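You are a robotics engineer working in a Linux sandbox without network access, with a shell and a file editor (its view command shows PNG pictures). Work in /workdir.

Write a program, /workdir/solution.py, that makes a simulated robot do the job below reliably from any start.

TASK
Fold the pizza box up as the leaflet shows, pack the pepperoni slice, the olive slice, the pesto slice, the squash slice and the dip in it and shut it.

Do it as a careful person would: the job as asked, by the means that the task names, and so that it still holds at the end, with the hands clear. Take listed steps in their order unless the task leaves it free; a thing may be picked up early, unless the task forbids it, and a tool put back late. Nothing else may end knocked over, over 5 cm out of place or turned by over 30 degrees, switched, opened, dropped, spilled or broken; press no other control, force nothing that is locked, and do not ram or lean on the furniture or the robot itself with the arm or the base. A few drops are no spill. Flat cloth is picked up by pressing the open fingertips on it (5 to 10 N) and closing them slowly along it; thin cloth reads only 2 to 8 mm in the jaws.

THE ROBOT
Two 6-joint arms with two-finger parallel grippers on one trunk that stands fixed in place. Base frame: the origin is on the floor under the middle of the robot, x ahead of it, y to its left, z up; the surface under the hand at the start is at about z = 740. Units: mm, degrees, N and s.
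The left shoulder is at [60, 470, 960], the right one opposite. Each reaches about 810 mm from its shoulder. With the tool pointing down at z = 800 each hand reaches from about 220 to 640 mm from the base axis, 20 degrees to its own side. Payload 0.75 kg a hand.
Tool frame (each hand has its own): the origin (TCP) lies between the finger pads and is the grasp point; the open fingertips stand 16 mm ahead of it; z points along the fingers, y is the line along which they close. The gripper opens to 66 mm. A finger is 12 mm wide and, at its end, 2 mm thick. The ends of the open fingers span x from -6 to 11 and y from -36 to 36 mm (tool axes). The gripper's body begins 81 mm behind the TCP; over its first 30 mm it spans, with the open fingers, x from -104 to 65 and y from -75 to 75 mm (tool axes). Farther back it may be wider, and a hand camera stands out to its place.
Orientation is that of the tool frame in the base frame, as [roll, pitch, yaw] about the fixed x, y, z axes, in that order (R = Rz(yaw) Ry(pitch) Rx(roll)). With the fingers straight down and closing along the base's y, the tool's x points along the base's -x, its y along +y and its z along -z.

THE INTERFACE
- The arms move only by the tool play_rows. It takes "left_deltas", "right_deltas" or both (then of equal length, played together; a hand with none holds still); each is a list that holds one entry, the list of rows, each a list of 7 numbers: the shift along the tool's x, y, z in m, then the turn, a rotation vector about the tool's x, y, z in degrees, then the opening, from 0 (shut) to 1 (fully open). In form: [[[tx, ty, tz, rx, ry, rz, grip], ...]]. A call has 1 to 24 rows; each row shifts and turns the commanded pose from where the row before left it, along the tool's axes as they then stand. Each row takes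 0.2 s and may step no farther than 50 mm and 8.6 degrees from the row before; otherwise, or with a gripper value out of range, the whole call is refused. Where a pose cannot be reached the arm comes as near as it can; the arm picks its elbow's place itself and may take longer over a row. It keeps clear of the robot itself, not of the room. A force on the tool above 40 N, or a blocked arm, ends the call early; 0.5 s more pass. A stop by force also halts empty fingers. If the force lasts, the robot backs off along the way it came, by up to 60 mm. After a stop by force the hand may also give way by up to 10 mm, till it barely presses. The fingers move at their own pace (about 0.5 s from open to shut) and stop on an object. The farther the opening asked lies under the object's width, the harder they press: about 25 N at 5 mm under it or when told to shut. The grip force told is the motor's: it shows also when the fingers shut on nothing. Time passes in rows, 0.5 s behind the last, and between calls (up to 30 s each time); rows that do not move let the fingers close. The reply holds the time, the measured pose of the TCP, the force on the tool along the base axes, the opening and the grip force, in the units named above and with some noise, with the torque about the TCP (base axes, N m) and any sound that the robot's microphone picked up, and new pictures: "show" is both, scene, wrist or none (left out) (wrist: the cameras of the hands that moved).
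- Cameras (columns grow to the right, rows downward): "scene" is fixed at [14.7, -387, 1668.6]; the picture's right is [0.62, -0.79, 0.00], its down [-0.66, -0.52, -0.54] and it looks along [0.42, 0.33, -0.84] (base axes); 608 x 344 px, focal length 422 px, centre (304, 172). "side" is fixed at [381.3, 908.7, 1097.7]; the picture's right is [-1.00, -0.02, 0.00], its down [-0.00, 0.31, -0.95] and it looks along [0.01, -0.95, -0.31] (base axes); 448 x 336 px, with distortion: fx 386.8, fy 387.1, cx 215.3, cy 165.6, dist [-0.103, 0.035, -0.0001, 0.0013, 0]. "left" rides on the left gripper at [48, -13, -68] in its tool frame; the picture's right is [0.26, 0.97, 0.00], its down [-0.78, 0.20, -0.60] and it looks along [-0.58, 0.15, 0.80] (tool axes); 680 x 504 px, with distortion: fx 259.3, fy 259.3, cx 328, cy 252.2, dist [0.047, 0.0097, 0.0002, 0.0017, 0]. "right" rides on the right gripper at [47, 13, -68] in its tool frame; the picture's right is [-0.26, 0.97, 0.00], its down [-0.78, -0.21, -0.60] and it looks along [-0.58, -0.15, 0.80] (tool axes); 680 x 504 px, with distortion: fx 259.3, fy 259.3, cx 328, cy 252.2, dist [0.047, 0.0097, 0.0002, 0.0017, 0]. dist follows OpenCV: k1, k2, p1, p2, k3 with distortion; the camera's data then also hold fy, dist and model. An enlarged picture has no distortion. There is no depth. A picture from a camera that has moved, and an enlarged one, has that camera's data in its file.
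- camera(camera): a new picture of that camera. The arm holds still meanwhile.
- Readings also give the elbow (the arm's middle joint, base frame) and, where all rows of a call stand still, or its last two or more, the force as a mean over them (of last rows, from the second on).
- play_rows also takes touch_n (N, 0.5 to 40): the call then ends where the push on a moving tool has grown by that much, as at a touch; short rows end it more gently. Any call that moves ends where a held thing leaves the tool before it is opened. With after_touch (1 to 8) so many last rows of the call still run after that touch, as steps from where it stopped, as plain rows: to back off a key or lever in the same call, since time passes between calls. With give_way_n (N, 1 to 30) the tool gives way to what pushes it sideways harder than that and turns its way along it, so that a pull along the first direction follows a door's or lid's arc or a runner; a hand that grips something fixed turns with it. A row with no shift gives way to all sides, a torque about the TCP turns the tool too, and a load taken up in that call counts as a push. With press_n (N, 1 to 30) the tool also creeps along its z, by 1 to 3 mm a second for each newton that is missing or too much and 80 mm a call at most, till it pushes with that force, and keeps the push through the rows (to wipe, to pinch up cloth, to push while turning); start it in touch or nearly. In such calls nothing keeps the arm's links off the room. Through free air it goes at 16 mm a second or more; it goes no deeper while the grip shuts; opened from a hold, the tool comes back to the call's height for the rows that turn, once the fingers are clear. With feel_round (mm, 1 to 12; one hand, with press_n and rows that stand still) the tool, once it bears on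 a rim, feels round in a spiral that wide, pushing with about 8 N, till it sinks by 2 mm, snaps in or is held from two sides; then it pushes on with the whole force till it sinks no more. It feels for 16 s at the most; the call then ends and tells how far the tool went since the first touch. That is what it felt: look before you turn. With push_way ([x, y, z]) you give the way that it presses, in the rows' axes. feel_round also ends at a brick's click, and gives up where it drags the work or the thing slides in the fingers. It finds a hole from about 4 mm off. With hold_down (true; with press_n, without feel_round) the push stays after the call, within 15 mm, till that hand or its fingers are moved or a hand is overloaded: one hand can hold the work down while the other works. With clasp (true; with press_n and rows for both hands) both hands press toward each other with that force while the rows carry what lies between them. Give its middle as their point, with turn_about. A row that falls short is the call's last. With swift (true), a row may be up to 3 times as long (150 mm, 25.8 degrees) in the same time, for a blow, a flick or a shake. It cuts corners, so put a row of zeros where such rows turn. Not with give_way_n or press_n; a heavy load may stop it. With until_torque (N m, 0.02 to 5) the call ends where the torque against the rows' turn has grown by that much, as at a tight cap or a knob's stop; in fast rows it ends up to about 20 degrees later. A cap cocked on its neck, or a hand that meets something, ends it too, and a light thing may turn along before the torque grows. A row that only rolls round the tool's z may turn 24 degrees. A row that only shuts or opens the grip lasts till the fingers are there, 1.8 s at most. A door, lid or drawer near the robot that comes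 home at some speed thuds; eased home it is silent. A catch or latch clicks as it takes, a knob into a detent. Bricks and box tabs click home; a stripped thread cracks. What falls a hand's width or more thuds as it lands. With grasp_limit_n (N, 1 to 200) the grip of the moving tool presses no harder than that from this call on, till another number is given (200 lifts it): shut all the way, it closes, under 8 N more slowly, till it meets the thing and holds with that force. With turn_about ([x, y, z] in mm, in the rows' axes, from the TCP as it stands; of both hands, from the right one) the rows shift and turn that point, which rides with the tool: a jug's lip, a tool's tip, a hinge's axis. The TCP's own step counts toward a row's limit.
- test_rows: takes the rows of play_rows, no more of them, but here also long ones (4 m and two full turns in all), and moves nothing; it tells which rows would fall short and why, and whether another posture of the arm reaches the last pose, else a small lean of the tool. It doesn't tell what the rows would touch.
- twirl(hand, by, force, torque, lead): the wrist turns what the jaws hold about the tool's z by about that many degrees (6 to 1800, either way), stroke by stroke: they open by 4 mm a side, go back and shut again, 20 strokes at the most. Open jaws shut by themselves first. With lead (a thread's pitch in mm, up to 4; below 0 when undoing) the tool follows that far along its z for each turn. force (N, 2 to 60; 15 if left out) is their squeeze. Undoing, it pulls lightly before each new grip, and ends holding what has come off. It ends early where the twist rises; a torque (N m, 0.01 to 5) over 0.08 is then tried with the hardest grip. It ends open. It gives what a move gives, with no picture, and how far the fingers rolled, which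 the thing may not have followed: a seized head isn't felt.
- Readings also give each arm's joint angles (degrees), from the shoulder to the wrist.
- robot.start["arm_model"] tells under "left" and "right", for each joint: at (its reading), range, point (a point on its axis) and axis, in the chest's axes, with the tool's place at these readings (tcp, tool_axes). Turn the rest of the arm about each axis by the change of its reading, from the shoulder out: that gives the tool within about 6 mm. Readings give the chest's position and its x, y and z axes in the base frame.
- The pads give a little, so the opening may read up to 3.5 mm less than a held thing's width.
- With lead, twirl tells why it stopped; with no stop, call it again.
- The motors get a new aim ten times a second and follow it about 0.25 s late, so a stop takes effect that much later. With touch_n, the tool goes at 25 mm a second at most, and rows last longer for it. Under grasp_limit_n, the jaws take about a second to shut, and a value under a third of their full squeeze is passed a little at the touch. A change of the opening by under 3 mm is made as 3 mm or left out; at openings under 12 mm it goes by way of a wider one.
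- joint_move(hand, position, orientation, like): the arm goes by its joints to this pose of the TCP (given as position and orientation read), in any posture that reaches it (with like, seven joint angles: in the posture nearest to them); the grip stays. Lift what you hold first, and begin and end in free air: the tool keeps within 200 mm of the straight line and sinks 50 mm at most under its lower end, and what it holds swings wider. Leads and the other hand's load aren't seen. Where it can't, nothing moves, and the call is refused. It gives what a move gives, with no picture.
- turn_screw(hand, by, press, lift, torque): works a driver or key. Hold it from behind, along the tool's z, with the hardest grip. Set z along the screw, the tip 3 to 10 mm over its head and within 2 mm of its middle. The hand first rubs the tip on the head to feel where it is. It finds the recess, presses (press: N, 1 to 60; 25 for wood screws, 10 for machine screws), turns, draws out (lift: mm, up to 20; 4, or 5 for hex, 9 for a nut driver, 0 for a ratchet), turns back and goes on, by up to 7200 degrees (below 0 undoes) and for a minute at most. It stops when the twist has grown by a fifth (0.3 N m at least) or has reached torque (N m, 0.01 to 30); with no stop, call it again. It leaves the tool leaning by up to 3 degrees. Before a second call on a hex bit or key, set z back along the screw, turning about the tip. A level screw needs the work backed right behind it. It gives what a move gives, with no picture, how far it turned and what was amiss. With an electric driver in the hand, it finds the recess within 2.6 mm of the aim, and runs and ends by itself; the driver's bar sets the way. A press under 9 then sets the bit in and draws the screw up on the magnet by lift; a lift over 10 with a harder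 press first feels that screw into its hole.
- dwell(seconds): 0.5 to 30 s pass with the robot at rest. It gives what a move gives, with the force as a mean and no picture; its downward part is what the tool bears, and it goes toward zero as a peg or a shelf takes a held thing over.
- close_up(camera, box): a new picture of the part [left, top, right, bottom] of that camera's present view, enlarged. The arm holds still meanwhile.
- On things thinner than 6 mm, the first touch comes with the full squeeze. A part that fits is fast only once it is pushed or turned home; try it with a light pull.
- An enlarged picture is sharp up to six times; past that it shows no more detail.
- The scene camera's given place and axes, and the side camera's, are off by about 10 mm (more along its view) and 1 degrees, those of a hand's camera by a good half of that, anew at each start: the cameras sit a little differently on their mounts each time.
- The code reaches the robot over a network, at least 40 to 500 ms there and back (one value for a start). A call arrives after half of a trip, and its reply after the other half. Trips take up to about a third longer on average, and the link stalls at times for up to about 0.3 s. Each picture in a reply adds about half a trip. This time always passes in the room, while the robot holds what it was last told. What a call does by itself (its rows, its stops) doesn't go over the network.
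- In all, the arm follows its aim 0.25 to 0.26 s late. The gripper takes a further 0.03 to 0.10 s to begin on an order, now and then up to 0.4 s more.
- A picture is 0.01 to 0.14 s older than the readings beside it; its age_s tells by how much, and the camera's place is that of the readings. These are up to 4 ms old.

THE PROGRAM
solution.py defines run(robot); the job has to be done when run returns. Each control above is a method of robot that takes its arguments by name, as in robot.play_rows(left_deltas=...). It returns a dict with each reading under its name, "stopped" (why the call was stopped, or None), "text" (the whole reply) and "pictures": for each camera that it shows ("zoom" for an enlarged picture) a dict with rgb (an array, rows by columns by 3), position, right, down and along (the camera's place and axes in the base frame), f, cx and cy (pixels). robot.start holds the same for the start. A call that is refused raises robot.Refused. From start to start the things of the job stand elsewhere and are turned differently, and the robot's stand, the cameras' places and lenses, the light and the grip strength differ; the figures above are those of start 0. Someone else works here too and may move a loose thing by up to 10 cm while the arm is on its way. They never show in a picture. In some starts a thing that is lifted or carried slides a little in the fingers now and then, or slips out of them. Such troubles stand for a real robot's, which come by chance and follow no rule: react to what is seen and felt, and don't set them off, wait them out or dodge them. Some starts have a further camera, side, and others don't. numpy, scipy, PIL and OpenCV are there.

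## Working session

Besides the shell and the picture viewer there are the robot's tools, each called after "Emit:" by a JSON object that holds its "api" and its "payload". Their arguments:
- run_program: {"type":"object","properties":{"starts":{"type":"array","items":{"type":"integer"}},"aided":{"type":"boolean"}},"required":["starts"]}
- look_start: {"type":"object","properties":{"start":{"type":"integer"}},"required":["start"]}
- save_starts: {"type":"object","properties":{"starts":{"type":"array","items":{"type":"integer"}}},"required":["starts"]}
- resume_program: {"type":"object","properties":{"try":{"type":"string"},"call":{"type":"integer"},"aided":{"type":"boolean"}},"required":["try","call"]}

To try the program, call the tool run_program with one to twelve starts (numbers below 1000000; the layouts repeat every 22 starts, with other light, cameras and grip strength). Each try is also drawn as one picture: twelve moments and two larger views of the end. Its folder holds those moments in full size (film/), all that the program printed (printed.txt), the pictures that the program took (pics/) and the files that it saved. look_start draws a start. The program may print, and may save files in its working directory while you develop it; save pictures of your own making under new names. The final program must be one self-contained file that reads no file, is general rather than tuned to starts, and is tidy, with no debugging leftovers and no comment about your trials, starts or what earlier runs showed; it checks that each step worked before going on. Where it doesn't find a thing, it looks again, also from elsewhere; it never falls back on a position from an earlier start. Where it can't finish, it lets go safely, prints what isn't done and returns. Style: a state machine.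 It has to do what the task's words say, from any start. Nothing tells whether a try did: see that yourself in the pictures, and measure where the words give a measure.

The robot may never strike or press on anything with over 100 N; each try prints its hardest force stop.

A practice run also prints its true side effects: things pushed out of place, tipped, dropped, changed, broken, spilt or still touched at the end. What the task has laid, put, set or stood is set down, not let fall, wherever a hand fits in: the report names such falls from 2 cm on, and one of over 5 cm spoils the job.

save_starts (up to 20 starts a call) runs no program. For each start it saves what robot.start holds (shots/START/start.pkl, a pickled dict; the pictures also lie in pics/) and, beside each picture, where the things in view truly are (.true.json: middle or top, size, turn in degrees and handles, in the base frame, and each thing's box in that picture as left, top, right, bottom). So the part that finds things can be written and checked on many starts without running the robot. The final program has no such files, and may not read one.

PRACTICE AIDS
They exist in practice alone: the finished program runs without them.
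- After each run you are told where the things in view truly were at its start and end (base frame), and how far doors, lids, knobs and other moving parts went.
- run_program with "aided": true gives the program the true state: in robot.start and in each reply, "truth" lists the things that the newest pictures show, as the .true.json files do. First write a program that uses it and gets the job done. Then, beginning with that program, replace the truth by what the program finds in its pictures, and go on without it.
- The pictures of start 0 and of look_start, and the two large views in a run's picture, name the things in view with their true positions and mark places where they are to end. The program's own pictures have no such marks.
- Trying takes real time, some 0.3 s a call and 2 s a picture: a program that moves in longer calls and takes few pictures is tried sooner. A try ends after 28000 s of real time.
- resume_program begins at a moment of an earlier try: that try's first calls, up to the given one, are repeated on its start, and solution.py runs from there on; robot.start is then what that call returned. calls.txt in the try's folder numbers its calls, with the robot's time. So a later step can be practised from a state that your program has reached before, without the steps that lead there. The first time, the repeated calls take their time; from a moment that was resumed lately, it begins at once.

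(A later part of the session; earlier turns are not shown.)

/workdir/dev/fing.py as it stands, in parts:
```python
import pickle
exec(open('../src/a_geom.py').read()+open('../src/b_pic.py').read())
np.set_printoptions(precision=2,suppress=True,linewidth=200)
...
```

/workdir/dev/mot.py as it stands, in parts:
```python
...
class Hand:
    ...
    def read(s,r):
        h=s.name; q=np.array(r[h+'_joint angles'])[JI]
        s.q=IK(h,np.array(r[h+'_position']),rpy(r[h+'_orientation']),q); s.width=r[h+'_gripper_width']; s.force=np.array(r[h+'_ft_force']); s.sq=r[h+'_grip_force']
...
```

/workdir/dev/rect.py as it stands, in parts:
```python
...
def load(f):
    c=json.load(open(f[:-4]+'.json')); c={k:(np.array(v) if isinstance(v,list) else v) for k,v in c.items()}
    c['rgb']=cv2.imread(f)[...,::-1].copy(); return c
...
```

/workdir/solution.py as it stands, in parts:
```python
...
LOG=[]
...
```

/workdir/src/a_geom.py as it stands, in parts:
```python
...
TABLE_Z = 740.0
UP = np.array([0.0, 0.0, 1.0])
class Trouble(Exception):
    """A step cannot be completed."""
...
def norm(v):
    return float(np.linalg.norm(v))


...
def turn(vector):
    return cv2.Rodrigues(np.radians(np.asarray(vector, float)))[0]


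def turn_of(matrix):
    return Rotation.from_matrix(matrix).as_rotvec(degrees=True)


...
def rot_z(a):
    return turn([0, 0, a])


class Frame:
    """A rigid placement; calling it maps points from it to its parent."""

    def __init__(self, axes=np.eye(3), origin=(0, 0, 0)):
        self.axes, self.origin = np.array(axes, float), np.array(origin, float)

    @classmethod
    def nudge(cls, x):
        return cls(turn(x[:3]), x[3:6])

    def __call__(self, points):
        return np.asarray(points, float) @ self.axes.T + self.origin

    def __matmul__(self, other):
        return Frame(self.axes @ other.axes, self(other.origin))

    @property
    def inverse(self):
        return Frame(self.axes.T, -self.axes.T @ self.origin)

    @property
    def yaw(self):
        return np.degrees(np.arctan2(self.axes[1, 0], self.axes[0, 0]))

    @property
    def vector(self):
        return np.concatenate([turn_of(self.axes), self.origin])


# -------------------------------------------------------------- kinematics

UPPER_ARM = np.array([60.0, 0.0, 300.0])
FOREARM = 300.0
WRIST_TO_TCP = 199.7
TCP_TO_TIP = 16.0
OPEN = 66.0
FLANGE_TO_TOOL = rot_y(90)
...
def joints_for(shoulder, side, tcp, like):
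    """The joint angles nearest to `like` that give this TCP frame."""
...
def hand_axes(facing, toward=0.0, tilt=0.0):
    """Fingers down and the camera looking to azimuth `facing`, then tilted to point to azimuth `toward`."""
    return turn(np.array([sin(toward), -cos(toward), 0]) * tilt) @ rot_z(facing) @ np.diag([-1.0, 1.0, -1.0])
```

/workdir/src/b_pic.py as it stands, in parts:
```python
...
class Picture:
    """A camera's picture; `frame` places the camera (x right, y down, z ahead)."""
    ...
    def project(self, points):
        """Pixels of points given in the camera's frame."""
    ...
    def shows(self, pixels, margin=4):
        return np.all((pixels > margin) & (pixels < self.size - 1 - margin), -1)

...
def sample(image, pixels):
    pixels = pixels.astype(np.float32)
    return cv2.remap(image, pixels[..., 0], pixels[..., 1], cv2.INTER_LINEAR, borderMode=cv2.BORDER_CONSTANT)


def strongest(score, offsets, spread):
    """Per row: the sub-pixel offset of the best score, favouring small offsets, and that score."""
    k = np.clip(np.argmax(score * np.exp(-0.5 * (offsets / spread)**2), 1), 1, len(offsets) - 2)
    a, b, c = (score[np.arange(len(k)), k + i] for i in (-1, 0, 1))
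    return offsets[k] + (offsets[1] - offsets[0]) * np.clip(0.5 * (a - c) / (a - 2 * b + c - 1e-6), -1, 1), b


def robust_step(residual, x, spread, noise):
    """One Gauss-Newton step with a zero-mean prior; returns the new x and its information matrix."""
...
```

```bash
cd /workdir/src; cat >> b_pic.py <<'EOF'
def fingertip_edges():
    """Points on the open fingertips' outline, and its direction there, in the TCP frame."""
    back = np.arange(2.0, 27.0, 2.0)[:, None]
    edges = (([7.37, 35.0, 16.0], [0.21, 0.41, -1.0], back, 1), ([-2.5, 33.0, 16.0], [1.0, 0.0, 0.0], back[:8] / 2, 1),
             ([-2.5, 33.0, 16.0], [-0.34, 0.09, -1.0], back, -1))
    points, ways = [], []
    for finger in (-1, 1):
        for start, way, lengths, sense in edges:
            points.append((start + lengths * way) * [1, finger, 1])
            ways.append(np.ones_like(lengths) * way * [1, finger, 1] * sense * finger)
    return np.vstack(points), np.vstack(ways)


def fit_mount(pictures, mount):
    """Correct a hand camera's mount by its own open fingertips; returns the correction and its information."""
    points, ways = fingertip_edges()
    picture = pictures[0]
    not_finger = np.mean([np.abs(p.rgb[..., 0] - p.rgb[..., 2]) + p.rgb.mean(-1) / 2 for p in pictures], 0)

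    def outline(x, where=points):
        return picture.project(corrected(mount, x).inverse(where))

    def refine(x):
        for reach in (12, 8, 5, 3, 2):
            along = outline(x, points + 0.1 * ways) - outline(x)
            normal = along[:, ::-1] * [1, -1] / np.linalg.norm(along, axis=1)[:, None]
            offsets = np.arange(-reach - 2, reach + 2.1, 0.5)
            profile = sample(not_finger, outline(x)[:, None] + offsets[:, None] * normal[:, None])
            offset, strength = strongest(profile[:, 4:] - profile[:, :-4], offsets[2:-2], reach)
            edge = outline(x) + offset[:, None] * normal
            for _ in range(3):
                x, information = robust_step(lambda y: ((outline(y) - edge) * normal).sum(1)[strength > 4],
                                             x, [0.5] * 3 + [5] * 3, max(0.3, reach / 6))
        return strength[np.abs(offset) < 0.7].sum(), x, information

    starts = [np.array([0, 0, 0, dx, dy, 0.0]) for dx in (-8, 0, 8) for dy in (-7, 0, 7)]
    return max(map(refine, starts), key=lambda fit: fit[0])[1:]


def corrected(frame, x):
    """The frame turned about its own origin by x[:3] and shifted by x[3:], both in its parent's axes."""
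    return Frame(turn(x[:3]) @ frame.axes, frame.origin + x[3:6])


EOF
python3 - <<'EOF'
s=open('a_geom.py').read()
a=s.index('    @classmethod\n    def nudge'); b=s.index('    def __call__')
s=s[:a]+s[b:]
a=s.index('\n    @property\n    def vector'); b=s.index('\n\n# -------------------------------------------------------------- kin')
s=s[:a]+s[b:]
s=s.replace("TCP_TO_TIP = 16.0\n","TCP_TO_TIP = np.array([2.4, 0.0, 16.0])\n")
open('a_geom.py','w').write(s)
EOF
cat > c_box.py <<'EOF'
# ----------------------------------------------------------------- the box

CARD = 1.7
FLOOR_Z = TABLE_Z + CARD / 2
Panel = namedtuple("Panel", "parent pivot axis outline")


def both_halves(half):
    return half + other_half(half)


def other_half(outline):
    return [(-u, v) for u, v in reversed(outline)]


SIDE = [(91.3, -93.3), (141.6, -93.3), (141.6, 93.3), (91.3, 93.3)]
FRONT_EAR = [(93.8, -152.7), (130, -152.7), (140.3, -132), (140.3, -92.8), (93.8, -92.8)]
BACK_EAR = [(93.8, 92.8), (140.3, 92.8), (140.3, 130.5), (130.3, 150), (93.8, 150)]
WING = [(86.2, 152.3), (93, 153.5), (101, 158.5), (109, 166), (117, 176.5), (124, 188), (130.3, 200),
        (130.3, 307), (87.5, 323), (86.2, 323)]
INNER = [(33, -201), (35, -203.3), (66, -203.3), (68, -201), (85.5, -201), (88.7, -152)]
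PANELS = {
    "floor": Panel(None, None, None, both_halves([(91.3, -95.7), (91.3, 95.7)])),
    "far side": Panel("floor", (91.3, 0), (0, -1), SIDE),
    "near side": Panel("floor", (-91.3, 0), (0, 1), other_half(SIDE)),
    "far front ear": Panel("far side", (117, -92.8), (-1, 0), FRONT_EAR),
    "near front ear": Panel("near side", (-117, -92.8), (-1, 0), other_half(FRONT_EAR)),
    "far back ear": Panel("far side", (117, 92.8), (1, 0), BACK_EAR),
    "near back ear": Panel("near side", (-117, 92.8), (1, 0), other_half(BACK_EAR)),
    "front wall": Panel("floor", (0, -95.7), (-1, 0), both_halves([(92.3, -146.2), (92.3, -95.7)])),
    "wall top": Panel("front wall", (0, -146.2), (-1, 0), both_halves([(89, -152), (89, -146.2)])),
    "inner wall": Panel("wall top", (0, -152), (-1, 0), both_halves(INNER)),
    "back wall": Panel("floor", (0, 95.7), (1, 0), both_halves([(91.7, 95.7), (91.7, 146.5)])),
    "lid": Panel("back wall", (0, 146.5), (1, 0), both_halves([(87.5, 146.5), (87.5, 329.5)])),
    "far wing": Panel("lid", (86.2, 238), (0, -1), WING),
    "near wing": Panel("lid", (-86.2, 238), (0, 1), other_half(WING)),
    "lid flap": Panel("lid", (0, 329.5), (1, 0), both_halves([(82.3, 329.5), (71.3, 372.5)])),
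}


def rim(outline, spacing=5.0):
    """Points round an outline, and the unit direction of the outline at each."""
    corners = np.array([(u, v, 0.0) for u, v in outline])
    points, ways = [], []
    for a, b in zip(corners, np.roll(corners, -1, 0)):
        count = max(1, int(norm(b - a) / spacing))
        points.append(a + (b - a) * (np.arange(count)[:, None] + 0.5) / count)
        ways.append(np.tile((b - a) / norm(b - a), (count, 1)))
    return np.vstack(points), np.vstack(ways)


RIMS = {name: rim(panel.outline) for name, panel in PANELS.items()}
RIM_PANEL = np.concatenate([[name] * len(points) for name, (points, _) in RIMS.items()])


def panel_frames(angles):
    frames = {"floor": Frame()}
    for name, panel in PANELS.items():
        if panel.parent:
            axes, pivot = turn(np.array([*panel.axis, 0.0]) * angles.get(name, 0.0)), np.array([*panel.pivot, 0.0])
            frames[name] = frames[panel.parent] @ Frame(axes, pivot - axes @ pivot)
    return frames


def rim_points(angles, face=0.0, along=0.0):
    """All rim points in the box frame, moved toward the inner face and along the rim by these lengths."""
    frames = panel_frames(angles)
    face = np.broadcast_to(face, len(RIM_PANEL))
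    return np.vstack([frames[name](points + along * ways + face[RIM_PANEL == name, None] * UP)
                      for name, (points, ways) in RIMS.items()])


def warmth(colours):
    """Positive on card, negative on the table, near zero on the robot."""
    return (colours[..., 0] - colours[..., 2]) / (colours.sum(-1) + 30)


def card_mask(picture, view, angles):
    """Where the box covers the picture; `view` maps the box frame to the camera's."""
    mask = np.zeros(picture.size[::-1], np.uint8)
    for face in (-CARD / 2, CARD / 2):
        points = view(rim_points(angles, face))
        pixels = np.round(picture.project(points) * 8).astype(np.int32)
        for name in PANELS:
            chosen = (RIM_PANEL == name) & (points[:, 2] > 15)
            if chosen.sum() > 2:
                cv2.fillPoly(mask, [pixels[chosen]], 1, shift=3)
    return mask


def silhouette(picture, view, angles):
    """The rim points that lie on the box's outline in this view, their face and their outward normal."""
    middle = view(rim_points(angles))
    pixels = picture.project(middle)
    along = picture.project(view(rim_points(angles, along=0.5))) - pixels
    normal = along[:, ::-1] * [1, -1] / (np.linalg.norm(along, axis=1)[:, None] + 1e-9)
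    thick = picture.project(view(rim_points(angles, CARD / 2))) - pixels
    half = np.abs((thick * normal).sum(1))[:, None]
    mask = card_mask(picture, view, angles).astype(np.float32)
    covered = [sum(sample(mask, (pixels + sense * (half + d) * normal)[None])[0] for d in (2.5, 5)) > 0.3
               for sense in (1, -1)]
    normal *= np.where(covered[0], -1, 1)[:, None]
    chosen = (covered[0] != covered[1]) & picture.shows(pixels) & (middle[:, 2] > 30)
    return chosen, np.sign((thick * normal).sum(1)) * CARD / 2, normal


def card_edges(picture, pixels, normal, reach):
    """Search along each normal for card giving way to the table; returns offsets and where one was found."""
    offsets = np.arange(-reach - 4, reach + 4.1, 0.5)
    colours = picture.colours(pixels[:, None] + offsets[:, None] * normal[:, None])
    warm, red = warmth(colours), colours[..., 0] - colours[..., 2]
    plausible = (warm[:, :-16] > 0.06) & (warm[:, 16:] < -0.015) & (colours[:, 16:, 2] > 40)
    offset, strength = strongest((red[:, 6:-10] - red[:, 10:-6]) * plausible, offsets[8:-8], reach)
    return offset, strength > 6


Sighting = namedtuple("Sighting", "place seen angles information agree expected")


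def fit_box(picture, place, angles, slack, drift=(0.01, 0.01), hinges=(), reaches=(14, 8, 4, 3, 3)):
    """Fit the box's outline to a picture.

    `slack` and `drift` give the doubt (degrees, mm) in the camera's pose and in the box's place on the
    table; `hinges` maps the creases to be measured to the doubt in their angles.  `seen` in the result is
    the box's frame as this camera's hand must take it, with the hand's own small error folded in.
    """
    hinges = dict(hinges)
    spread = [slack[0]] * 3 + [slack[1]] * 3 + [drift[0], drift[1], drift[1]] + list(hinges.values())

    def state(x):
        moved = corrected(place, [0, 0, x[6], x[7], x[8], 0])
        folded = {**angles, **{name: angles.get(name, 0.0) + d for name, d in zip(hinges, x[9:])}}
        return moved, corrected(picture.frame, x).inverse @ moved, folded

    x = np.zeros(len(spread))
    for reach in reaches:
        _, view, folded = state(x)
        chosen, face, normal = silhouette(picture, view, folded)
        if chosen.sum() < 8:
            return None
        fixed = rim_points(angles, face)

        def outline(y):
            _, view, folded = state(y)
            return picture.project(view(rim_points(folded, face) if hinges else fixed))[chosen]

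        normal = normal[chosen]
        offset, found = card_edges(picture, outline(x), normal, reach)
        edge = outline(x) + offset[:, None] * normal
        for _ in range(3):
            x, information = robust_step(lambda y: ((outline(y) - edge) * normal).sum(1)[found],
                                         x, spread, max(0.4, reach / 8))
    moved, view, folded = state(x)
    good = found & (np.abs(((outline(x) - edge) * normal).sum(1)) < 1.2)
    return Sighting(moved, picture.frame @ view, folded, information, RIM_PANEL[chosen][good], RIM_PANEL[chosen])


def search_blank(picture):
    """The place on the table at which the flat blank best matches this picture."""
    cell, half = 5.0, 80
    xs, ys = np.arange(-150, 950, cell), np.arange(-560, 660, cell)
    ground = picture.frame.inverse(np.stack(np.broadcast_arrays(xs[None], ys[:, None], TABLE_Z), -1))
    pixels = picture.project(ground)
    warm = warmth(picture.colours(pixels)) * (picture.shows(pixels) & (ground[..., 2] > 50))
    evidence = (warm > 0.07) * 1.0 - (warm < -0.03) * 1.5
    best = (-np.inf, None)
    for yaw in range(-60, 61, 4):
        shape = np.zeros((2 * half + 1,) * 2, np.uint8)
        for panel in PANELS.values():
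            corners = np.array(panel.outline) @ rot_z(yaw)[:2, :2].T / cell + half
            cv2.fillPoly(shape, [np.round(corners).astype(np.int32)], 1)
        ring = cv2.dilate(shape, np.ones((13, 13), np.uint8)) - shape
        score = cv2.filter2D(evidence, -1, shape - 1.5 * ring, borderType=cv2.BORDER_CONSTANT)
        score[:, (xs < 230) | (xs > 620)] = score[np.abs(ys) > 220] = -np.inf
        row, column = np.unravel_index(np.argmax(score), score.shape)
        if score[row, column] > best[0]:
            best = score[row, column], Frame(rot_z(yaw), [xs[column], ys[row], FLOOR_Z])
    return best[1]


EOF
cat > ../dev/t_search.py <<'EOF'
import pickle,json,glob,time
exec(''.join(open(f'../src/{n}.py').read() for n in('a_geom','b_pic','c_box')))
np.set_printoptions(precision=1,suppress=True,linewidth=200)
for i in range(22):
    s=pickle.load(open(f'../shots/{i}/start.pkl','rb')); T={}
    for f in glob.glob(f'../shots/{i}/pics/*.true.json'):
        for t in json.load(open(f))['things']: T[t['name']]=t
    o=[]
    for cam in('left','scene'):
        t0=time.time(); p=Picture(s['pictures'][cam]); P=search_blank(p)
        F=fit_box(p,P,{},(4,15) if cam=='left' else (1,10),(6,20),reaches=(30,20,12,8,4,3,3))
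        o.append('%s d%s y%.0f -> %s n%d/%d %.1fs'%(cam,P.origin[:2]-T['pizza box']['centre'][:2],P.yaw-T['pizza box']['yaw'],F.place.origin[:2]-T['pizza box']['centre'][:2],len(F.agree),len(F.expected),time.time()-t0))
    print(i,*o)
EOF
cd ../dev; python3 t_search.py
```

```text
0 left d[19. -3.] y5 -> [5.5 1.1] n243/314 0.2s scene d[ 4. -3.] y1 -> [ 3.2 -4.3] n226/315 0.2s
1 left d[-5.  7.] y-3 -> [6.2 7.2] n247/320 0.2s scene d[0. 2.] y1 -> [-3.2  0.7] n214/317 0.2s
2 left d[13. -4.] y2 -> [ 4.6 -4. ] n222/281 0.2s scene d[-22.  31.] y-2 -> [-4.4 -2.1] n274/318 0.2s
3 left d[3. 3.] y2 -> [4.3 0.4] n202/225 0.2s scene d[-7. 33.] y2 -> [ -9.1 -13.5] n242/316 0.2s
4 left d[ 0. -5.] y3 -> [-3.4  1.8] n227/320 0.2s scene d[30.  0.] y3 -> [27.3 -7.5] n242/310 0.2s
5 left d[12. 12.] y8 -> [2.7 7.8] n235/305 0.2s scene d[17. 42.] y0 -> [ 8.6 13.3] n176/313 0.2s
6 left d[-11.  -3.] y2 -> [-4.5  3.5] n267/326 0.2s scene d[-21. -13.] y2 -> [-7.8 16.7] n251/311 0.2s
7 left d[-40.   3.] y-1 -> [-14.4   5.7] n185/256 0.2s scene d[10. 23.] y-1 -> [-0.8  3.2] n240/319 0.2s
8 left d[-35.  -4.] y5 -> [-13.1   4.8] n176/256 0.2s scene d[-15. -14.] y-3 -> [-17.8  -4.8] n244/312 0.2s
9 left d[ 23. -13.] y4 -> [ 5.5 -4.8] n161/196 0.2s scene d[ 3. 22.] y0 -> [ 6.2 22.4] n224/316 0.2s
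10 left d[9. 4.] y2 -> [3.1 3.1] n180/264 0.2s scene d[ 4. 14.] y2 -> [8.7 1.4] n237/311 0.2s
11 left d[26.  7.] y-2 -> [10.   0.2] n243/325 0.2s scene d[  6. -18.] y2 -> [-1.  -1.2] n302/317 0.2s
12 left d[-28. -15.] y4 -> [-13.2  -0.4] n171/224 0.2s scene d[ 17. -20.] y0 -> [ 11.3 -12.7] n215/312 0.2s
13 left d[10. -7.] y1 -> [-1.9 -4.8] n256/322 0.2s scene d[20. -2.] y1 -> [13.  -3.6] n312/313 0.2s
14 left d[-7.  2.] y-4 -> [ 0.1 -0.1] n242/322 0.2s scene d[18. -3.] y0 -> [15.8 -2.6] n299/310 0.2s
15 left d[ 3. 10.] y2 -> [ 5.1 11.3] n217/287 0.2s scene d[  8. -25.] y-2 -> [-6.2  0. ] n264/314 0.2s
16 left d[  2. -25.] y0 -> [ 3.4 -8.8] n231/306 0.2s scene d[7. 5.] y0 -> [8.  2.8] n303/309 0.2s
17 left d[-17.   5.] y-1 -> [-1.3  3.7] n239/320 0.2s scene d[ -7. -40.] y-1 -> [-13.5  -8. ] n307/314 0.2s
18 left d[-32.   3.] y1 -> [-5.8  7.5] n158/282 0.2s scene d[ 8. 13.] y1 -> [1.1 8.1] n219/311 0.2s
19 left d[22. -1.] y7 -> [ 5.2 -1.5] n228/298 0.2s scene d[-8.  9.] y-1 -> [ 4.9 12.4] n248/317 0.2s
20 left d[-15.  -1.] y-2 -> [-9.1  1.6] n205/292 0.2s scene d[10. 19.] y2 -> [10.5  0.8] n311/311 0.2s
21 left d[4. 1.] y-1 -> [-5.1 -4.6] n240/324 0.2s scene d[-41.  -4.] y-1 -> [-25.6 -12.9] n249/315 0.2s
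```

```bash
cd /workdir/src; cat > d_arms.py <<'EOF'
# ---------------------------------------------------------------- the arms

STIFFNESS = np.radians([43.0, 265.0, 227.0, 78.0, 37.0, 10.4])  # N m per degree
FRICTION = np.array([0.12, 0.75, 0.5, 0.4, 0.4, 0.4])  # degrees by which a moving joint trails
MOVING_JOINTS = [0, 1, 3, 4, 5, 6]
Way = namedtuple("Way", "tip axes jaw load contact")


def way(point, axes, gap=OPEN, finger=0, load=(0, 0, 0), jaw=None):
    """A waypoint: one fingertip (+1, -1; 0 is their middle) is at `point` and pushes with `load`."""
    point = np.array(point, float)
    return Way(point - finger * gap / 2 * axes[:, 1], axes, gap if jaw is None else jaw, np.array(load, float), point)


def between(a, b, share):
    mixed = [x + (y - x) * share for x, y in zip(a, b)]
    mixed[1] = a.axes @ turn(turn_of(a.axes.T @ b.axes) * share)
    return Way(*mixed)


def read_frame(reply, hand):
    axes = Rotation.from_euler("xyz", reply[hand + "_orientation"], degrees=True).as_matrix()
    return Frame(axes, reply[hand + "_position"])


class Arm:
    """One arm, with the offsets of its joints, and aims that allow for their friction and give."""

    def __init__(self, name, start):
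        self.name, self.side = name, -1.0 if name == "left" else 1.0
        model = start["arm_model"][name]
        self.shoulder = np.array(start["chest position"]) + model["point"][1]
        self.limits = np.array(model["range"])[MOVING_JOINTS].T + [[1], [-1]]
        self.offsets, self.trim, self.sense = np.zeros(6), np.zeros(6), np.zeros(6)
        self.mount = read_frame(start, name).inverse @ Picture(start["pictures"][name]).frame
        self.read(start)
        self.command = read_frame(start, name)
        self.wanted = self.joints
        self.goal = way(self.tip(), self.tcp.axes, self.gap)

    def read(self, reply):
        told = np.array(reply[self.name + "_joint angles"])[MOVING_JOINTS]
        self.joints = joints_for(self.shoulder, self.side, read_frame(reply, self.name), told)
        self.gap, self.squeeze = reply[self.name + "_gripper_width"], reply[self.name + "_grip_force"]

    def chain(self, joints):
        return chain(self.shoulder, self.side, joints)

    @property
    def tcp(self):
        return self.chain(self.joints + self.offsets)[0]

    def tip(self, finger=0):
        return self.tcp(TCP_TO_TIP + [0, finger * self.gap / 2, 0])

    def solve(self, target):
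        tcp = Frame(target.axes, target.tip - target.axes @ TCP_TO_TIP)
        return np.clip(joints_for(self.shoulder, self.side, tcp, self.wanted + self.offsets) - self.offsets, *self.limits)

    def way_at(self, joints, jaw):
        tcp = self.chain(joints + self.offsets)[0]
        return way(tcp(TCP_TO_TIP), tcp.axes, jaw)

    def aim(self, target):
        """The pose to command so that the hand gets to this waypoint."""
        joints = self.solve(target)
        self.sense = np.clip(self.sense + (joints - self.wanted) / 0.25, -1, 1)
        self.wanted, self.goal = joints, target
        _, points, ways = self.chain(joints + self.offsets)
        torque = (np.cross(target.contact - points, target.load) * ways).sum(1) / 1000
        self.sent = np.clip(joints + FRICTION * self.sense + self.trim + torque / STIFFNESS, *self.limits)
        return self.chain(self.sent)[0]

    def row(self, pose, jaw):
        step = self.command.inverse @ pose
        self.command = pose
        return [float(x) for x in (*step.origin / 1000, *turn_of(step.axes), np.clip(jaw / OPEN, 0, 1))]


class Rig:
    """Both arms and the cameras."""

    def __init__(self, robot):
        self.robot = robot
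        self.left, self.right = Arm("left", robot.start), Arm("right", robot.start)
        self.arms = {"left": self.left, "right": self.right}

    def take(self, reply):
        for arm in self.arms.values():
            arm.read(reply)
        return reply

    def move(self, paths, step=25.0, swing=6.0, rest=0, by_joints=False, **options):
        """Move arms through lists of waypoints (`paths` maps arm to list), the lists in step with each other."""
        poses = {arm: [(arm.command, arm.goal.jaw)] for arm in paths}
        for k in range(max(map(len, paths.values()))):
            legs = {arm: (arm.goal, path[min(k, len(path) - 1)], arm.wanted) for arm, path in paths.items()}
            count = max(max(norm(b.tip - a.tip) / step, norm(turn_of(a.axes.T @ b.axes)) / swing, norm(b.load - a.load) / 5,
                            np.abs(arm.solve(b) - joints).max() / 8 * by_joints, 1) for arm, (a, b, joints) in legs.items())
            count = int(np.ceil(count - 1e-6))
            for arm, (a, b, joints) in legs.items():
                end = arm.solve(b)
                for share in np.arange(1, count + 1) / count:
                    target = between(a, b, share)
                    if by_joints and share < 1:
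                        target = arm.way_at(joints + (end - joints) * share, target.jaw)
                    poses[arm].append((arm.aim(target), target.jaw))
        return self.play(poses, rest, options)

    def play(self, poses, rest, options):
        rows = {arm: [] for arm in poses}
        for k in range(1, len(next(iter(poses.values())))):
            steps = {arm: path[k - 1][0].inverse @ path[k][0] for arm, path in poses.items()}
            count = int(max(max(norm(s.origin) / 48, norm(turn_of(s.axes)) / 8.4) for s in steps.values())) + 1
            for arm, s in steps.items():
                for share in np.arange(1, count + 1) / count:
                    pose = poses[arm][k - 1][0] @ Frame(turn(turn_of(s.axes) * share), s.origin * share)
                    rows[arm].append(arm.row(pose, poses[arm][k][1]))
        for path in rows.values():
            path += [[0.0] * 6 + path[-1][6:]] * rest
        for k in range(0, len(next(iter(rows.values()))), 24):
            deltas = {arm.name + "_deltas": [path[k:k + 24]] for arm, path in rows.items()}
            reply = self.take(self.robot.play_rows(**deltas, **options))
            if reply["stopped"]:
                raise Trouble(f"a move was stopped: {reply['stopped']}")
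        return reply

    def look(self, arm):
        reply = self.take(self.robot.camera(camera=arm.name))
        return Picture(reply["pictures"][arm.name], arm.tcp @ arm.mount)


EOF
cat > e_cal.py <<'EOF'
# ------------------------------------------------------------- calibration

# Left-hand views of the blank: x, y, height, facing, tilted toward, tilt.  The right hand's are mirrored.
SURVEY = ((290, 40, 290, 0, 0, 0), (420, 230, 130, -100, -30, 15), (330, 130, 110, -45, 150, 15),
          (400, 30, 120, 60, -80, 25), (320, 250, 140, -70, 60, 25), (480, 130, 100, -125, -50, 20))
PARKED = (330, 330, 200, -20, 0, 0)


def station(arm, x, y, height, facing, toward, tilt):
    mirror = -arm.side
    return way([x, mirror * y, TABLE_Z + height], hand_axes(mirror * facing, mirror * toward, tilt))


def calibrate(arms, views, mounts, place):
    """Find the joints' offsets, the cameras' mounts and the blank's place from views of the blank."""
    def root(information):
        return np.linalg.cholesky(information).T

    floor = np.diag(np.square([0.12] * 3 + [0.6] * 3))
    weights = [root(np.linalg.inv(np.linalg.inv(s.information)[:6, :6] + floor)) for _, _, _, s in views]

    def unpack(x):
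        return {arm: x[3 + 12 * k:15 + 12 * k] for k, arm in enumerate(arms)}, corrected(place, [0, 0, *x[:3], 0])

    def residual(x):
        own, box = unpack(x)
        terms = [x[:3] / [10, 50, 50]]
        for arm, y in own.items():
            terms += [y[:6] / 3, root(mounts[arm][1]) @ (y[6:] - mounts[arm][0])]
        for (arm, joints, picture, sighting), weight in zip(views, weights):
            camera = arm.chain(joints + own[arm][:6])[0] @ corrected(arm.mount, own[arm][6:])
            measured = box @ sighting.seen.inverse @ picture.frame
            terms.append(weight @ np.concatenate([turn_of(camera.axes @ measured.axes.T), camera.origin - measured.origin]))
        return np.concatenate(terms)

    fit = least_squares(residual, np.zeros(3 + 12 * len(arms)), loss="soft_l1", f_scale=2.0)
    own, box = unpack(fit.x)
    for arm, y in own.items():
        arm.offsets, arm.mount = y[:6], corrected(arm.mount, y[6:])
        arm.goal = arm.way_at(arm.wanted, arm.goal.jaw)
    return box, np.sqrt(np.mean(fit.fun**2))


EOF
cat > ../dev/x_cal.py <<'EOF'
import pickle
np.set_printoptions(precision=1,suppress=True,linewidth=200)
def run(robot):
    g=Rig(robot); views=[]; mounts={}; LOG=[]
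    T={t['name']:t for t in robot.start.get('truth',[])}
    for arm in(g.left,g.right):
        w=station(arm,*(SURVEY[0] if arm is g.left else PARKED)); f=Frame(w.axes,w.tip-w.axes@TCP_TO_TIP)
        r=g.take(robot.joint_move(hand=arm.name,position=f.origin.tolist(),orientation=Rotation.from_matrix(f.axes).as_euler('xyz',degrees=True).tolist()))
        arm.command=f; arm.goal=w; arm.wanted=arm.solve(w); print(r['time_s'],arm.joints-arm.wanted)
    place=None
    for arm in(g.left,g.right):
        pics=[]
        for s in SURVEY:
            g.move({arm:[station(arm,*s)]},step=40,swing=8,rest=2,by_joints=True); p=g.look(arm); pics.append(p)
            LOG.append((arm.name,arm.wanted,arm.sent,arm.joints,arm.sense))
            if place is None: place=search_blank(p)
            F=fit_box(p,place,{},(4,20),reaches=(45,30,20,12,8,4,3,3))
            print(len(F.agree),len(F.expected),end='; ')
            if len(F.agree)>40: views.append((arm,arm.joints,p,F))
        mounts[arm]=fit_mount(pics,arm.mount)
        g.move({arm:[station(arm,*PARKED)]},step=40,swing=8,by_joints=True,rest=2); LOG.append((arm.name,arm.wanted,arm.sent,arm.joints,arm.sense))
    m0={a:a.mount for a in mounts}
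    box,rms=calibrate([g.left,g.right],views,mounts,place)
    print('\nbox',box.origin,'%.1f'%box.yaw,'rms %.2f'%rms)
    for a in mounts: print(a.offsets,mounts[a][0],turn_of(a.mount.axes@m0[a].axes.T),a.mount.origin-m0[a].origin)
    E=[]
    for arm,q,p,F in views:
        c=arm.chain(q+arm.offsets)[0]@arm.mount; m=box@F.seen.inverse@p.frame; E.append([*turn_of(c.axes@m.axes.T),*(c.origin-m.origin)])
    print(np.sqrt(np.mean(np.square(E),0)).round(2).tolist())
    pickle.dump((LOG,[(a.name,q,F.seen.inverse@p.frame,F.information) and (a.name,q,(F.seen.inverse@p.frame).axes,(F.seen.inverse@p.frame).origin,F.information) for a,q,p,F in views],{a.name:(m0[a].axes,m0[a].origin,mounts[a]) for a in mounts}),open('LOG.pkl','wb'))
EOF
cat a_geom.py b_pic.py c_box.py d_arms.py e_cal.py ../dev/x_cal.py > ../solution.py
```

```text
(no output)
```

Emit:
{"api": "run_program", "payload": {"starts": [8,3,14]}}

```text
start 8: the program crashed; ended at 5 s after 4 calls; force stops 0; side effects: none; picture: runs/017_start8/film.png
truly, at the start (base frame, mm): pizza box middle [355.0, 49.0, 741.0], turned 3.0 degrees; pepperoni slice middle [326.0, -290.0, 759.0], turned -89.0 degrees; pizza box inside top [355.0, 50.0, 742.0], turned 3.0 degrees; olive slice middle [332.0, -380.0, 759.0], turned -88.0 degrees; pesto slice middle [434.0, -284.0, 759.0], turned -84.0 degrees; squash slice middle [440.0, -374.0, 759.0], turned -88.0 degrees; dip middle [539.0, -323.0, 760.0], turned -87.0 degrees; pizza box left front ear middle [245.0, -78.0, 741.0], turned to -0.0 degrees (shut 90.0, open 0.0); pizza box front wall middle [361.0, -72.0, 741.0], turned to -0.0 degrees (shut 90.0, open 0.0); pizza box left side middle [239.0, 44.0, 741.0], turned to 0.0 degrees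 (shut 90.0, open 0.0); pizza box wall top middle [362.0, -100.0, 741.0], turned to -0.0 degrees (shut 90.0, open 0.0); pizza box inner wall middle [363.0, -128.0, 741.0], turned to -0.0 degrees (shut 90.0, open 0.0); pizza box right front ear middle [477.0, -68.0, 741.0], turned to -0.0 degrees (shut 90.0, open 0.0); pizza box right side middle [472.0, 54.0, 741.0], turned to 0.0 degrees (shut 90.0, open 0.0); pizza box left back ear middle [234.0, 164.0, 741.0], turned to 0.0 degrees (shut 90.0, open 0.0); pizza box back wall middle [350.0, 170.0, 741.0], turned to -0.0 degrees (shut 90.0, open 0.0)
truly, at the end (base frame, mm): pizza box middle [355.0, 49.0, 741.0], turned 3.0 degrees; pepperoni slice middle [326.0, -290.0, 759.0], turned -89.0 degrees; pizza box inside top [355.0, 50.0, 742.0], turned 3.0 degrees; olive slice middle [332.0, -380.0, 759.0], turned -88.0 degrees; pesto slice middle [434.0, -284.0, 759.0], turned -84.0 degrees; squash slice middle [440.0, -374.0, 759.0], turned -88.0 degrees; dip middle [539.0, -323.0, 760.0], turned -87.0 degrees; serving board middle [434.0, -329.0, 745.0], turned -87.0 degrees; pizza box left side middle [239.0, 44.0, 741.0], turned to 0.0 degrees (shut 90.0, open 0.0); pizza box inner wall middle [363.0, -128.0, 741.0], turned to -0.0 degrees (shut 90.0, open 0.0); pizza box front wall middle [361.0, -72.0, 741.0], turned to -0.0 degrees (shut 90.0, open 0.0); pizza box left front ear middle [245.0, -78.0, 741.0], turned to -0.0 degrees (shut 90.0, open 0.0); pizza box wall top middle [362.0, -100.0, 741.0], turned to -0.0 degrees (shut 90.0, open 0.0); pizza box left back ear middle [234.0, 164.0, 741.0], turned to 0.0 degrees (shut 90.0, open 0.0); pizza box back wall middle [350.0, 170.0, 741.0], turned to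 -0.0 degrees (shut 90.0, open 0.0); pizza box right side middle [472.0, 54.0, 741.0], turned to 0.0 degrees (shut 90.0, open 0.0)
truly, parts that move: pizza box left front ear turns from 90 (shut) to 0 (open) degrees: -0 at the start, -0 to -0 on the way, -0 at the end; pizza box front wall turns from 90 (shut) to 0 (open) degrees: -0 at the start, -0 to -0 on the way, -0 at the end; pizza box left side turns from 90 (shut) to 0 (open) degrees: 0 at the start, 0 to 0 on the way, 0 at the end; pizza box wall top turns from 90 (shut) to 0 (open) degrees: -0 at the start, -0 to -0 on the way, -0 at the end; pizza box inner wall turns from 90 (shut) to 0 (open) degrees: -0 at the start, -0 to -0 on the way, -0 at the end; pizza box right front ear turns from 90 (shut) to 0 (open) degrees: -0 at the start, -0 to -0 on the way, -0 at the end; pizza box right side turns from 90 (shut) to 0 (open) degrees: 0 at the start, 0 to 0 on the way, 0 at the end; pizza box left back ear turns from 90 (shut) to 0 (open) degrees: 0 at the start, 0 to 0 on the way, 0 at the end
1.3 [-0.1  1.9  0.1  0.1 -0.6  0.1]
2.7 [-0.1 -0.   0.1 -0.1  0.2  0.3]
Traceback (most recent call last):
  File "solution.py", line 593, in run
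    g.move({arm:[station(arm,*s)]},step=40,swing=8,rest=2,by_joints=True); p=g.look(arm); pics.append(p)
                                                                             ~~~~~~^^^^^
  File "solution.py", line 533, in look
    reply = self.take(self.robot.camera(camera=arm.name))
  File "solution.py", line 494, in take
    arm.read(reply)
    ~~~~~~~~^^^^^^^
  File "solution.py", line 446, in read
    told = np.array(reply[self.name + "_joint angles"])[MOVING_JOINTS]
                    ~~~~~^^^^^^^^^^^^^^^^^^^^^^^^^^^^^
KeyError: 'left_joint angles'

start 3: the program crashed; ended at 4 s after 4 calls; force stops 0; side effects: none; picture: runs/017_start3/film.png
truly, at the start (base frame, mm): pizza box middle [412.0, 37.0, 741.0], turned 38.0 degrees; pepperoni slice middle [337.0, -290.0, 759.0], turned -86.0 degrees; pizza box inside top [411.0, 38.0, 742.0], turned 38.0 degrees; olive slice middle [347.0, -379.0, 759.0], turned -85.0 degrees; pesto slice middle [445.0, -279.0, 759.0], turned -81.0 degrees; squash slice middle [454.0, -368.0, 759.0], turned -85.0 degrees; dip middle [551.0, -313.0, 760.0], turned -84.0 degrees; serving board middle [446.0, -324.0, 745.0], turned -84.0 degrees; pizza box left side middle [321.0, -36.0, 741.0], turned to 0.0 degrees (shut 90.0, open 0.0); pizza box back wall middle [337.0, 132.0, 741.0], turned to -0.0 degrees (shut 90.0, open 0.0); pizza box left back ear middle [246.0, 59.0, 741.0], turned to 0.0 degrees (shut 90.0, open 0.0); pizza box front wall middle [487.0, -58.0, 741.0], turned to -0.0 degrees (shut 90.0, open 0.0); pizza box left front ear middle [397.0, -131.0, 741.0], turned to -0.0 degrees (shut 90.0, open 0.0); pizza box right side middle [504.0, 109.0, 741.0], turned to 0.0 degrees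 (shut 90.0, open 0.0); pizza box wall top middle [505.0, -80.0, 741.0], turned to -0.0 degrees (shut 90.0, open 0.0); pizza box right back ear middle [429.0, 203.0, 741.0], turned to 0.0 degrees (shut 90.0, open 0.0)
truly, at the end (base frame, mm): pizza box middle [412.0, 37.0, 741.0], turned 38.0 degrees; pepperoni slice middle [337.0, -290.0, 759.0], turned -86.0 degrees; pizza box inside top [411.0, 38.0, 742.0], turned 38.0 degrees; olive slice middle [347.0, -379.0, 759.0], turned -85.0 degrees; pesto slice middle [445.0, -279.0, 759.0], turned -81.0 degrees; squash slice middle [454.0, -368.0, 759.0], turned -85.0 degrees; dip middle [551.0, -313.0, 760.0], turned -84.0 degrees; serving board middle [446.0, -324.0, 745.0], turned -84.0 degrees; pizza box left back ear middle [246.0, 59.0, 741.0], turned to 0.0 degrees (shut 90.0, open 0.0); pizza box left front ear middle [397.0, -131.0, 741.0], turned to -0.0 degrees (shut 90.0, open 0.0); pizza box left side middle [321.0, -36.0, 741.0], turned to 0.0 degrees (shut 90.0, open 0.0); pizza box back wall middle [337.0, 132.0, 741.0], turned to -0.0 degrees (shut 90.0, open 0.0); pizza box left lid wing middle [178.0, 159.0, 741.0], turned to 0.0 degrees (shut 90.0, open 0.0); pizza box lid middle [265.0, 223.0, 741.0], turned to 0.0 degrees (shut 90.0, open 0.0); pizza box right back ear middle [429.0, 203.0, 741.0], turned to 0.0 degrees (shut 90.0, open 0.0); pizza box front wall middle [487.0, -58.0, 741.0], turned to -0.0 degrees (shut 90.0, open 0.0)
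truly, parts that move: pizza box left side turns from 90 (shut) to 0 (open) degrees: 0 at the start, 0 to 0 on the way, 0 at the end; pizza box back wall turns from 90 (shut) to 0 (open) degrees: -0 at the start, -0 to -0 on the way, -0 at the end; pizza box left back ear turns from 90 (shut) to 0 (open) degrees: 0 at the start, 0 to 0 on the way, 0 at the end; pizza box front wall turns from 90 (shut) to 0 (open) degrees: -0 at the start, -0 to -0 on the way, -0 at the end; pizza box left front ear turns from 90 (shut) to 0 (open) degrees: -0 at the start, -0 to -0 on the way, -0 at the end; pizza box right side turns from 90 (shut) to 0 (open) degrees: 0 at the start, 0 to 0 on the way, 0 at the end; pizza box wall top turns from 90 (shut) to 0 (open) degrees: -0 at the start, -0 to -0 on the way, -0 at the end; pizza box right back ear turns from 90 (shut) to 0 (open) degrees: 0 at the start, 0 to 0 on the way, 0 at the end
1.1 [ 0.1  1.7  0.2 -0.1 -0.2 -0.2]
2.3 [-0.1  0.   0.1  0.   0.   0.3]
Traceback (most recent call last):
  File "solution.py", line 593, in run
    g.move({arm:[station(arm,*s)]},step=40,swing=8,rest=2,by_joints=True); p=g.look(arm); pics.append(p)
                                                                             ~~~~~~^^^^^
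  File "solution.py", line 533, in look
    reply = self.take(self.robot.camera(camera=arm.name))
  File "solution.py", line 494, in take
    arm.read(reply)
    ~~~~~~~~^^^^^^^
  File "solution.py", line 446, in read
    told = np.array(reply[self.name + "_joint angles"])[MOVING_JOINTS]
                    ~~~~~^^^^^^^^^^^^^^^^^^^^^^^^^^^^^
KeyError: 'left_joint angles'

start 14: the program crashed; ended at 4 s after 4 calls; force stops 0; side effects: none; picture: runs/017_start14/film.png
truly, at the start (base frame, mm): pizza box middle [472.0, 38.0, 741.0], turned 8.0 degrees; pepperoni slice middle [344.0, -254.0, 759.0], turned -100.0 degrees; pizza box inside top [472.0, 40.0, 742.0], turned 8.0 degrees; olive slice middle [332.0, -343.0, 759.0], turned -99.0 degrees; pesto slice middle [451.0, -268.0, 759.0], turned -95.0 degrees; squash slice middle [439.0, -357.0, 759.0], turned -99.0 degrees; dip middle [546.0, -327.0, 760.0], turned -98.0 degrees; serving board middle [442.0, -312.0, 745.0], turned -98.0 degrees; pizza box left side middle [356.0, 23.0, 741.0], turned to 0.0 degrees (shut 90.0, open 0.0); pizza box left front ear middle [373.0, -98.0, 741.0], turned to -0.0 degrees (shut 90.0, open 0.0); pizza box left back ear middle [341.0, 142.0, 741.0], turned to 0.0 degrees (shut 90.0, open 0.0); pizza box front wall middle [488.0, -82.0, 741.0], turned to -0.0 degrees (shut 90.0, open 0.0); pizza box wall top middle [492.0, -109.0, 741.0], turned to -0.0 degrees (shut 90.0, open 0.0); pizza box inner wall middle [495.0, -137.0, 741.0], turned to 0.0 degrees (shut 90.0, open 0.0); pizza box back wall middle [456.0, 158.0, 741.0], turned to -0.0 degrees (shut 90.0, open 0.0); pizza box left lid wing middle [334.0, 263.0, 741.0], turned to 0.0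 degrees (shut 90.0, open 0.0)
truly, at the end (base frame, mm): pizza box middle [472.0, 38.0, 741.0], turned 8.0 degrees; pepperoni slice middle [344.0, -254.0, 759.0], turned -100.0 degrees; pizza box inside top [472.0, 40.0, 742.0], turned 8.0 degrees; olive slice middle [332.0, -343.0, 759.0], turned -99.0 degrees; pesto slice middle [451.0, -268.0, 759.0], turned -95.0 degrees; squash slice middle [439.0, -357.0, 759.0], turned -99.0 degrees; dip middle [546.0, -327.0, 760.0], turned -98.0 degrees; serving board middle [442.0, -312.0, 745.0], turned -98.0 degrees; pizza box left side middle [356.0, 23.0, 741.0], turned to 0.0 degrees (shut 90.0, open 0.0); pizza box left back ear middle [341.0, 142.0, 741.0], turned to 0.0 degrees (shut 90.0, open 0.0); pizza box left front ear middle [373.0, -98.0, 741.0], turned to -0.0 degrees (shut 90.0, open 0.0); pizza box inner wall middle [495.0, -137.0, 741.0], turned to 0.0 degrees (shut 90.0, open 0.0); pizza box wall top middle [492.0, -109.0, 741.0], turned to -0.0 degrees (shut 90.0, open 0.0); pizza box back wall middle [456.0, 158.0, 741.0], turned to -0.0 degrees (shut 90.0, open 0.0); pizza box front wall middle [488.0, -82.0, 741.0], turned to -0.0 degrees (shut 90.0, open 0.0); pizza box left lid wing middle [334.0, 263.0, 741.0], turned to 0.0 degrees (shut 90.0, open 0.0)
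truly, parts that move: pizza box left side turns from 90 (shut) to 0 (open) degrees: 0 at the start, 0 to 0 on the way, 0 at the end; pizza box left front ear turns from 90 (shut) to 0 (open) degrees: -0 at the start, -0 to -0 on the way, -0 at the end; pizza box left back ear turns from 90 (shut) to 0 (open) degrees: 0 at the start, 0 to 0 on the way, 0 at the end; pizza box front wall turns from 90 (shut) to 0 (open) degrees: -0 at the start, -0 to -0 on the way, -0 at the end; pizza box wall top turns from 90 (shut) to 0 (open) degrees: -0 at the start, -0 to -0 on the way, -0 at the end; pizza box inner wall turns from 90 (shut) to 0 (open) degrees: 0 at the start, 0 to 0 on the way, 0 at the end; pizza box back wall turns from 90 (shut) to 0 (open) degrees: -0 at the start, -0 to -0 on the way, -0 at the end; pizza box left lid wing turns from 90 (shut) to 0 (open) degrees: 0 at the start, 0 to 0 on the way, 0 at the end
1.6 [ 0.1  2.1 -0.2  0.1  0.3 -0. ]
2.6 [-0.1  0.3  0.7 -0.   0.5  0.2]
Traceback (most recent call last):
  File "solution.py", line 593, in run
    g.move({arm:[station(arm,*s)]},step=40,swing=8,rest=2,by_joints=True); p=g.look(arm); pics.append(p)
                                                                             ~~~~~~^^^^^
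  File "solution.py", line 533, in look
    reply = self.take(self.robot.camera(camera=arm.name))
  File "solution.py", line 494, in take
    arm.read(reply)
    ~~~~~~~~^^^^^^^
  File "solution.py", line 446, in read
    told = np.array(reply[self.name + "_joint angles"])[MOVING_JOINTS]
                    ~~~~~^^^^^^^^^^^^^^^^^^^^^^^^^^^^^
KeyError: 'left_joint angles'
```

```bash
cd /workdir/src; sed -i 's/reply = self.take(self.robot.camera(camera=arm.name))/reply = self.robot.camera(camera=arm.name)/' d_arms.py; cat a_geom.py b_pic.py c_box.py d_arms.py e_cal.py ../dev/x_cal.py > ../solution.py
```

```text
(no output)
```

Emit:
{"api": "run_program", "payload": {"starts": [8], "aided": true}}

```text
start 8: the program ran to its end; ended at 64 s after 28 calls; force stops 0; side effects: none; picture: runs/018_start8/film.png
truly, at the start (base frame, mm): pizza box middle [355.0, 49.0, 741.0], turned 3.0 degrees; pepperoni slice middle [326.0, -290.0, 759.0], turned -89.0 degrees; pizza box inside top [355.0, 50.0, 742.0], turned 3.0 degrees; olive slice middle [332.0, -380.0, 759.0], turned -88.0 degrees; pesto slice middle [434.0, -284.0, 759.0], turned -84.0 degrees; squash slice middle [440.0, -374.0, 759.0], turned -88.0 degrees; dip middle [539.0, -323.0, 760.0], turned -87.0 degrees; pizza box left front ear middle [245.0, -78.0, 741.0], turned to -0.0 degrees (shut 90.0, open 0.0); pizza box front wall middle [361.0, -72.0, 741.0], turned to -0.0 degrees (shut 90.0, open 0.0); pizza box left side middle [239.0, 44.0, 741.0], turned to 0.0 degrees (shut 90.0, open 0.0); pizza box wall top middle [362.0, -100.0, 741.0], turned to -0.0 degrees (shut 90.0, open 0.0); pizza box inner wall middle [363.0, -128.0, 741.0], turned to -0.0 degrees (shut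 90.0, open 0.0); pizza box right front ear middle [477.0, -68.0, 741.0], turned to -0.0 degrees (shut 90.0, open 0.0); pizza box right side middle [472.0, 54.0, 741.0], turned to 0.0 degrees (shut 90.0, open 0.0); pizza box left back ear middle [234.0, 164.0, 741.0], turned to 0.0 degrees (shut 90.0, open 0.0); pizza box back wall middle [350.0, 170.0, 741.0], turned to -0.0 degrees (shut 90.0, open 0.0)
truly, at the end (base frame, mm): pizza box middle [355.0, 49.0, 741.0], turned 3.0 degrees; pepperoni slice middle [326.0, -290.0, 759.0], turned -89.0 degrees; pizza box inside top [355.0, 50.0, 742.0], turned 3.0 degrees; olive slice middle [332.0, -380.0, 759.0], turned -88.0 degrees; pesto slice middle [434.0, -284.0, 759.0], turned -84.0 degrees; squash slice middle [440.0, -374.0, 759.0], turned -88.0 degrees; dip middle [539.0, -323.0, 760.0], turned -87.0 degrees; pizza box lid middle [345.0, 286.0, 741.0], turned to 0.0 degrees (shut 90.0, open 0.0); pizza box lid flap middle [340.0, 398.0, 741.0], turned to 0.0 degrees (shut 90.0, open 0.0); serving board middle [434.0, -329.0, 745.0], turned -87.0 degrees; pizza box left lid wing middle [237.0, 285.0, 741.0], turned to 0.0 degrees (shut 90.0, open 0.0); pizza box right lid wing middle [452.0, 295.0, 741.0], turned to 0.0 degrees (shut 90.0, open 0.0); pizza box back wall middle [350.0, 170.0, 741.0], turned to -0.0 degrees (shut 90.0, open 0.0); pizza box left back ear middle [234.0, 164.0, 741.0], turned to 0.0 degrees (shut 90.0, open 0.0); pizza box inner wall middle [363.0, -128.0, 741.0], turned to -0.0 degrees (shut 90.0, open 0.0); pizza box right back ear middle [466.0, 174.0, 741.0], turned to 0.0 degrees (shut 90.0, open 0.0)
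truly, parts that move: pizza box left front ear turns from 90 (shut) to 0 (open) degrees: -0 at the start, -0 to -0 on the way, -0 at the end; pizza box front wall turns from 90 (shut) to 0 (open) degrees: -0 at the start, -0 to -0 on the way, -0 at the end; pizza box left side turns from 90 (shut) to 0 (open) degrees: 0 at the start, 0 to 0 on the way, 0 at the end; pizza box wall top turns from 90 (shut) to 0 (open) degrees: -0 at the start, -0 to -0 on the way, -0 at the end; pizza box inner wall turns from 90 (shut) to 0 (open) degrees: -0 at the start, -0 to -0 on the way, -0 at the end; pizza box right front ear turns from 90 (shut) to 0 (open) degrees: -0 at the start, -0 to -0 on the way, -0 at the end; pizza box right side turns from 90 (shut) to 0 (open) degrees: 0 at the start, 0 to 0 on the way, 0 at the end; pizza box left back ear turns from 90 (shut) to 0 (open) degrees: 0 at the start, 0 to 0 on the way, 0 at the end
1.3 [-0.1  2.2 -0.4  0.1 -0.  -0. ]
2.7 [-0.1 -0.   0.1 -0.1  0.2  0.3]
220 280; 166 222; 65 162; 98 121; 151 182; 133 175; 121 184; 117 301; 169 183; 76 128; 98 121; 147 279; 
box [352.   51.9 740.9] 2.9 rms 8.94
[ 1.5  0.   0.5 -4.9  0.5 -1. ] [ 0.5 -0.4 -0.1  3.2  0.2 -7.6] [ 0.5 -0.4 -0.1] [ 3.1  0.2 -7.7]
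[-0.2  0.   0.   0.8  0.5  1.7] [ 0.3 -0.4 -0.2 -5.5  0.3 -5.7] [ 0.5  0.  -0.2] [-6.1  0.6 -5.9]
[1.57, 3.45, 1.07, 12.29, 7.68, 18.82]
```

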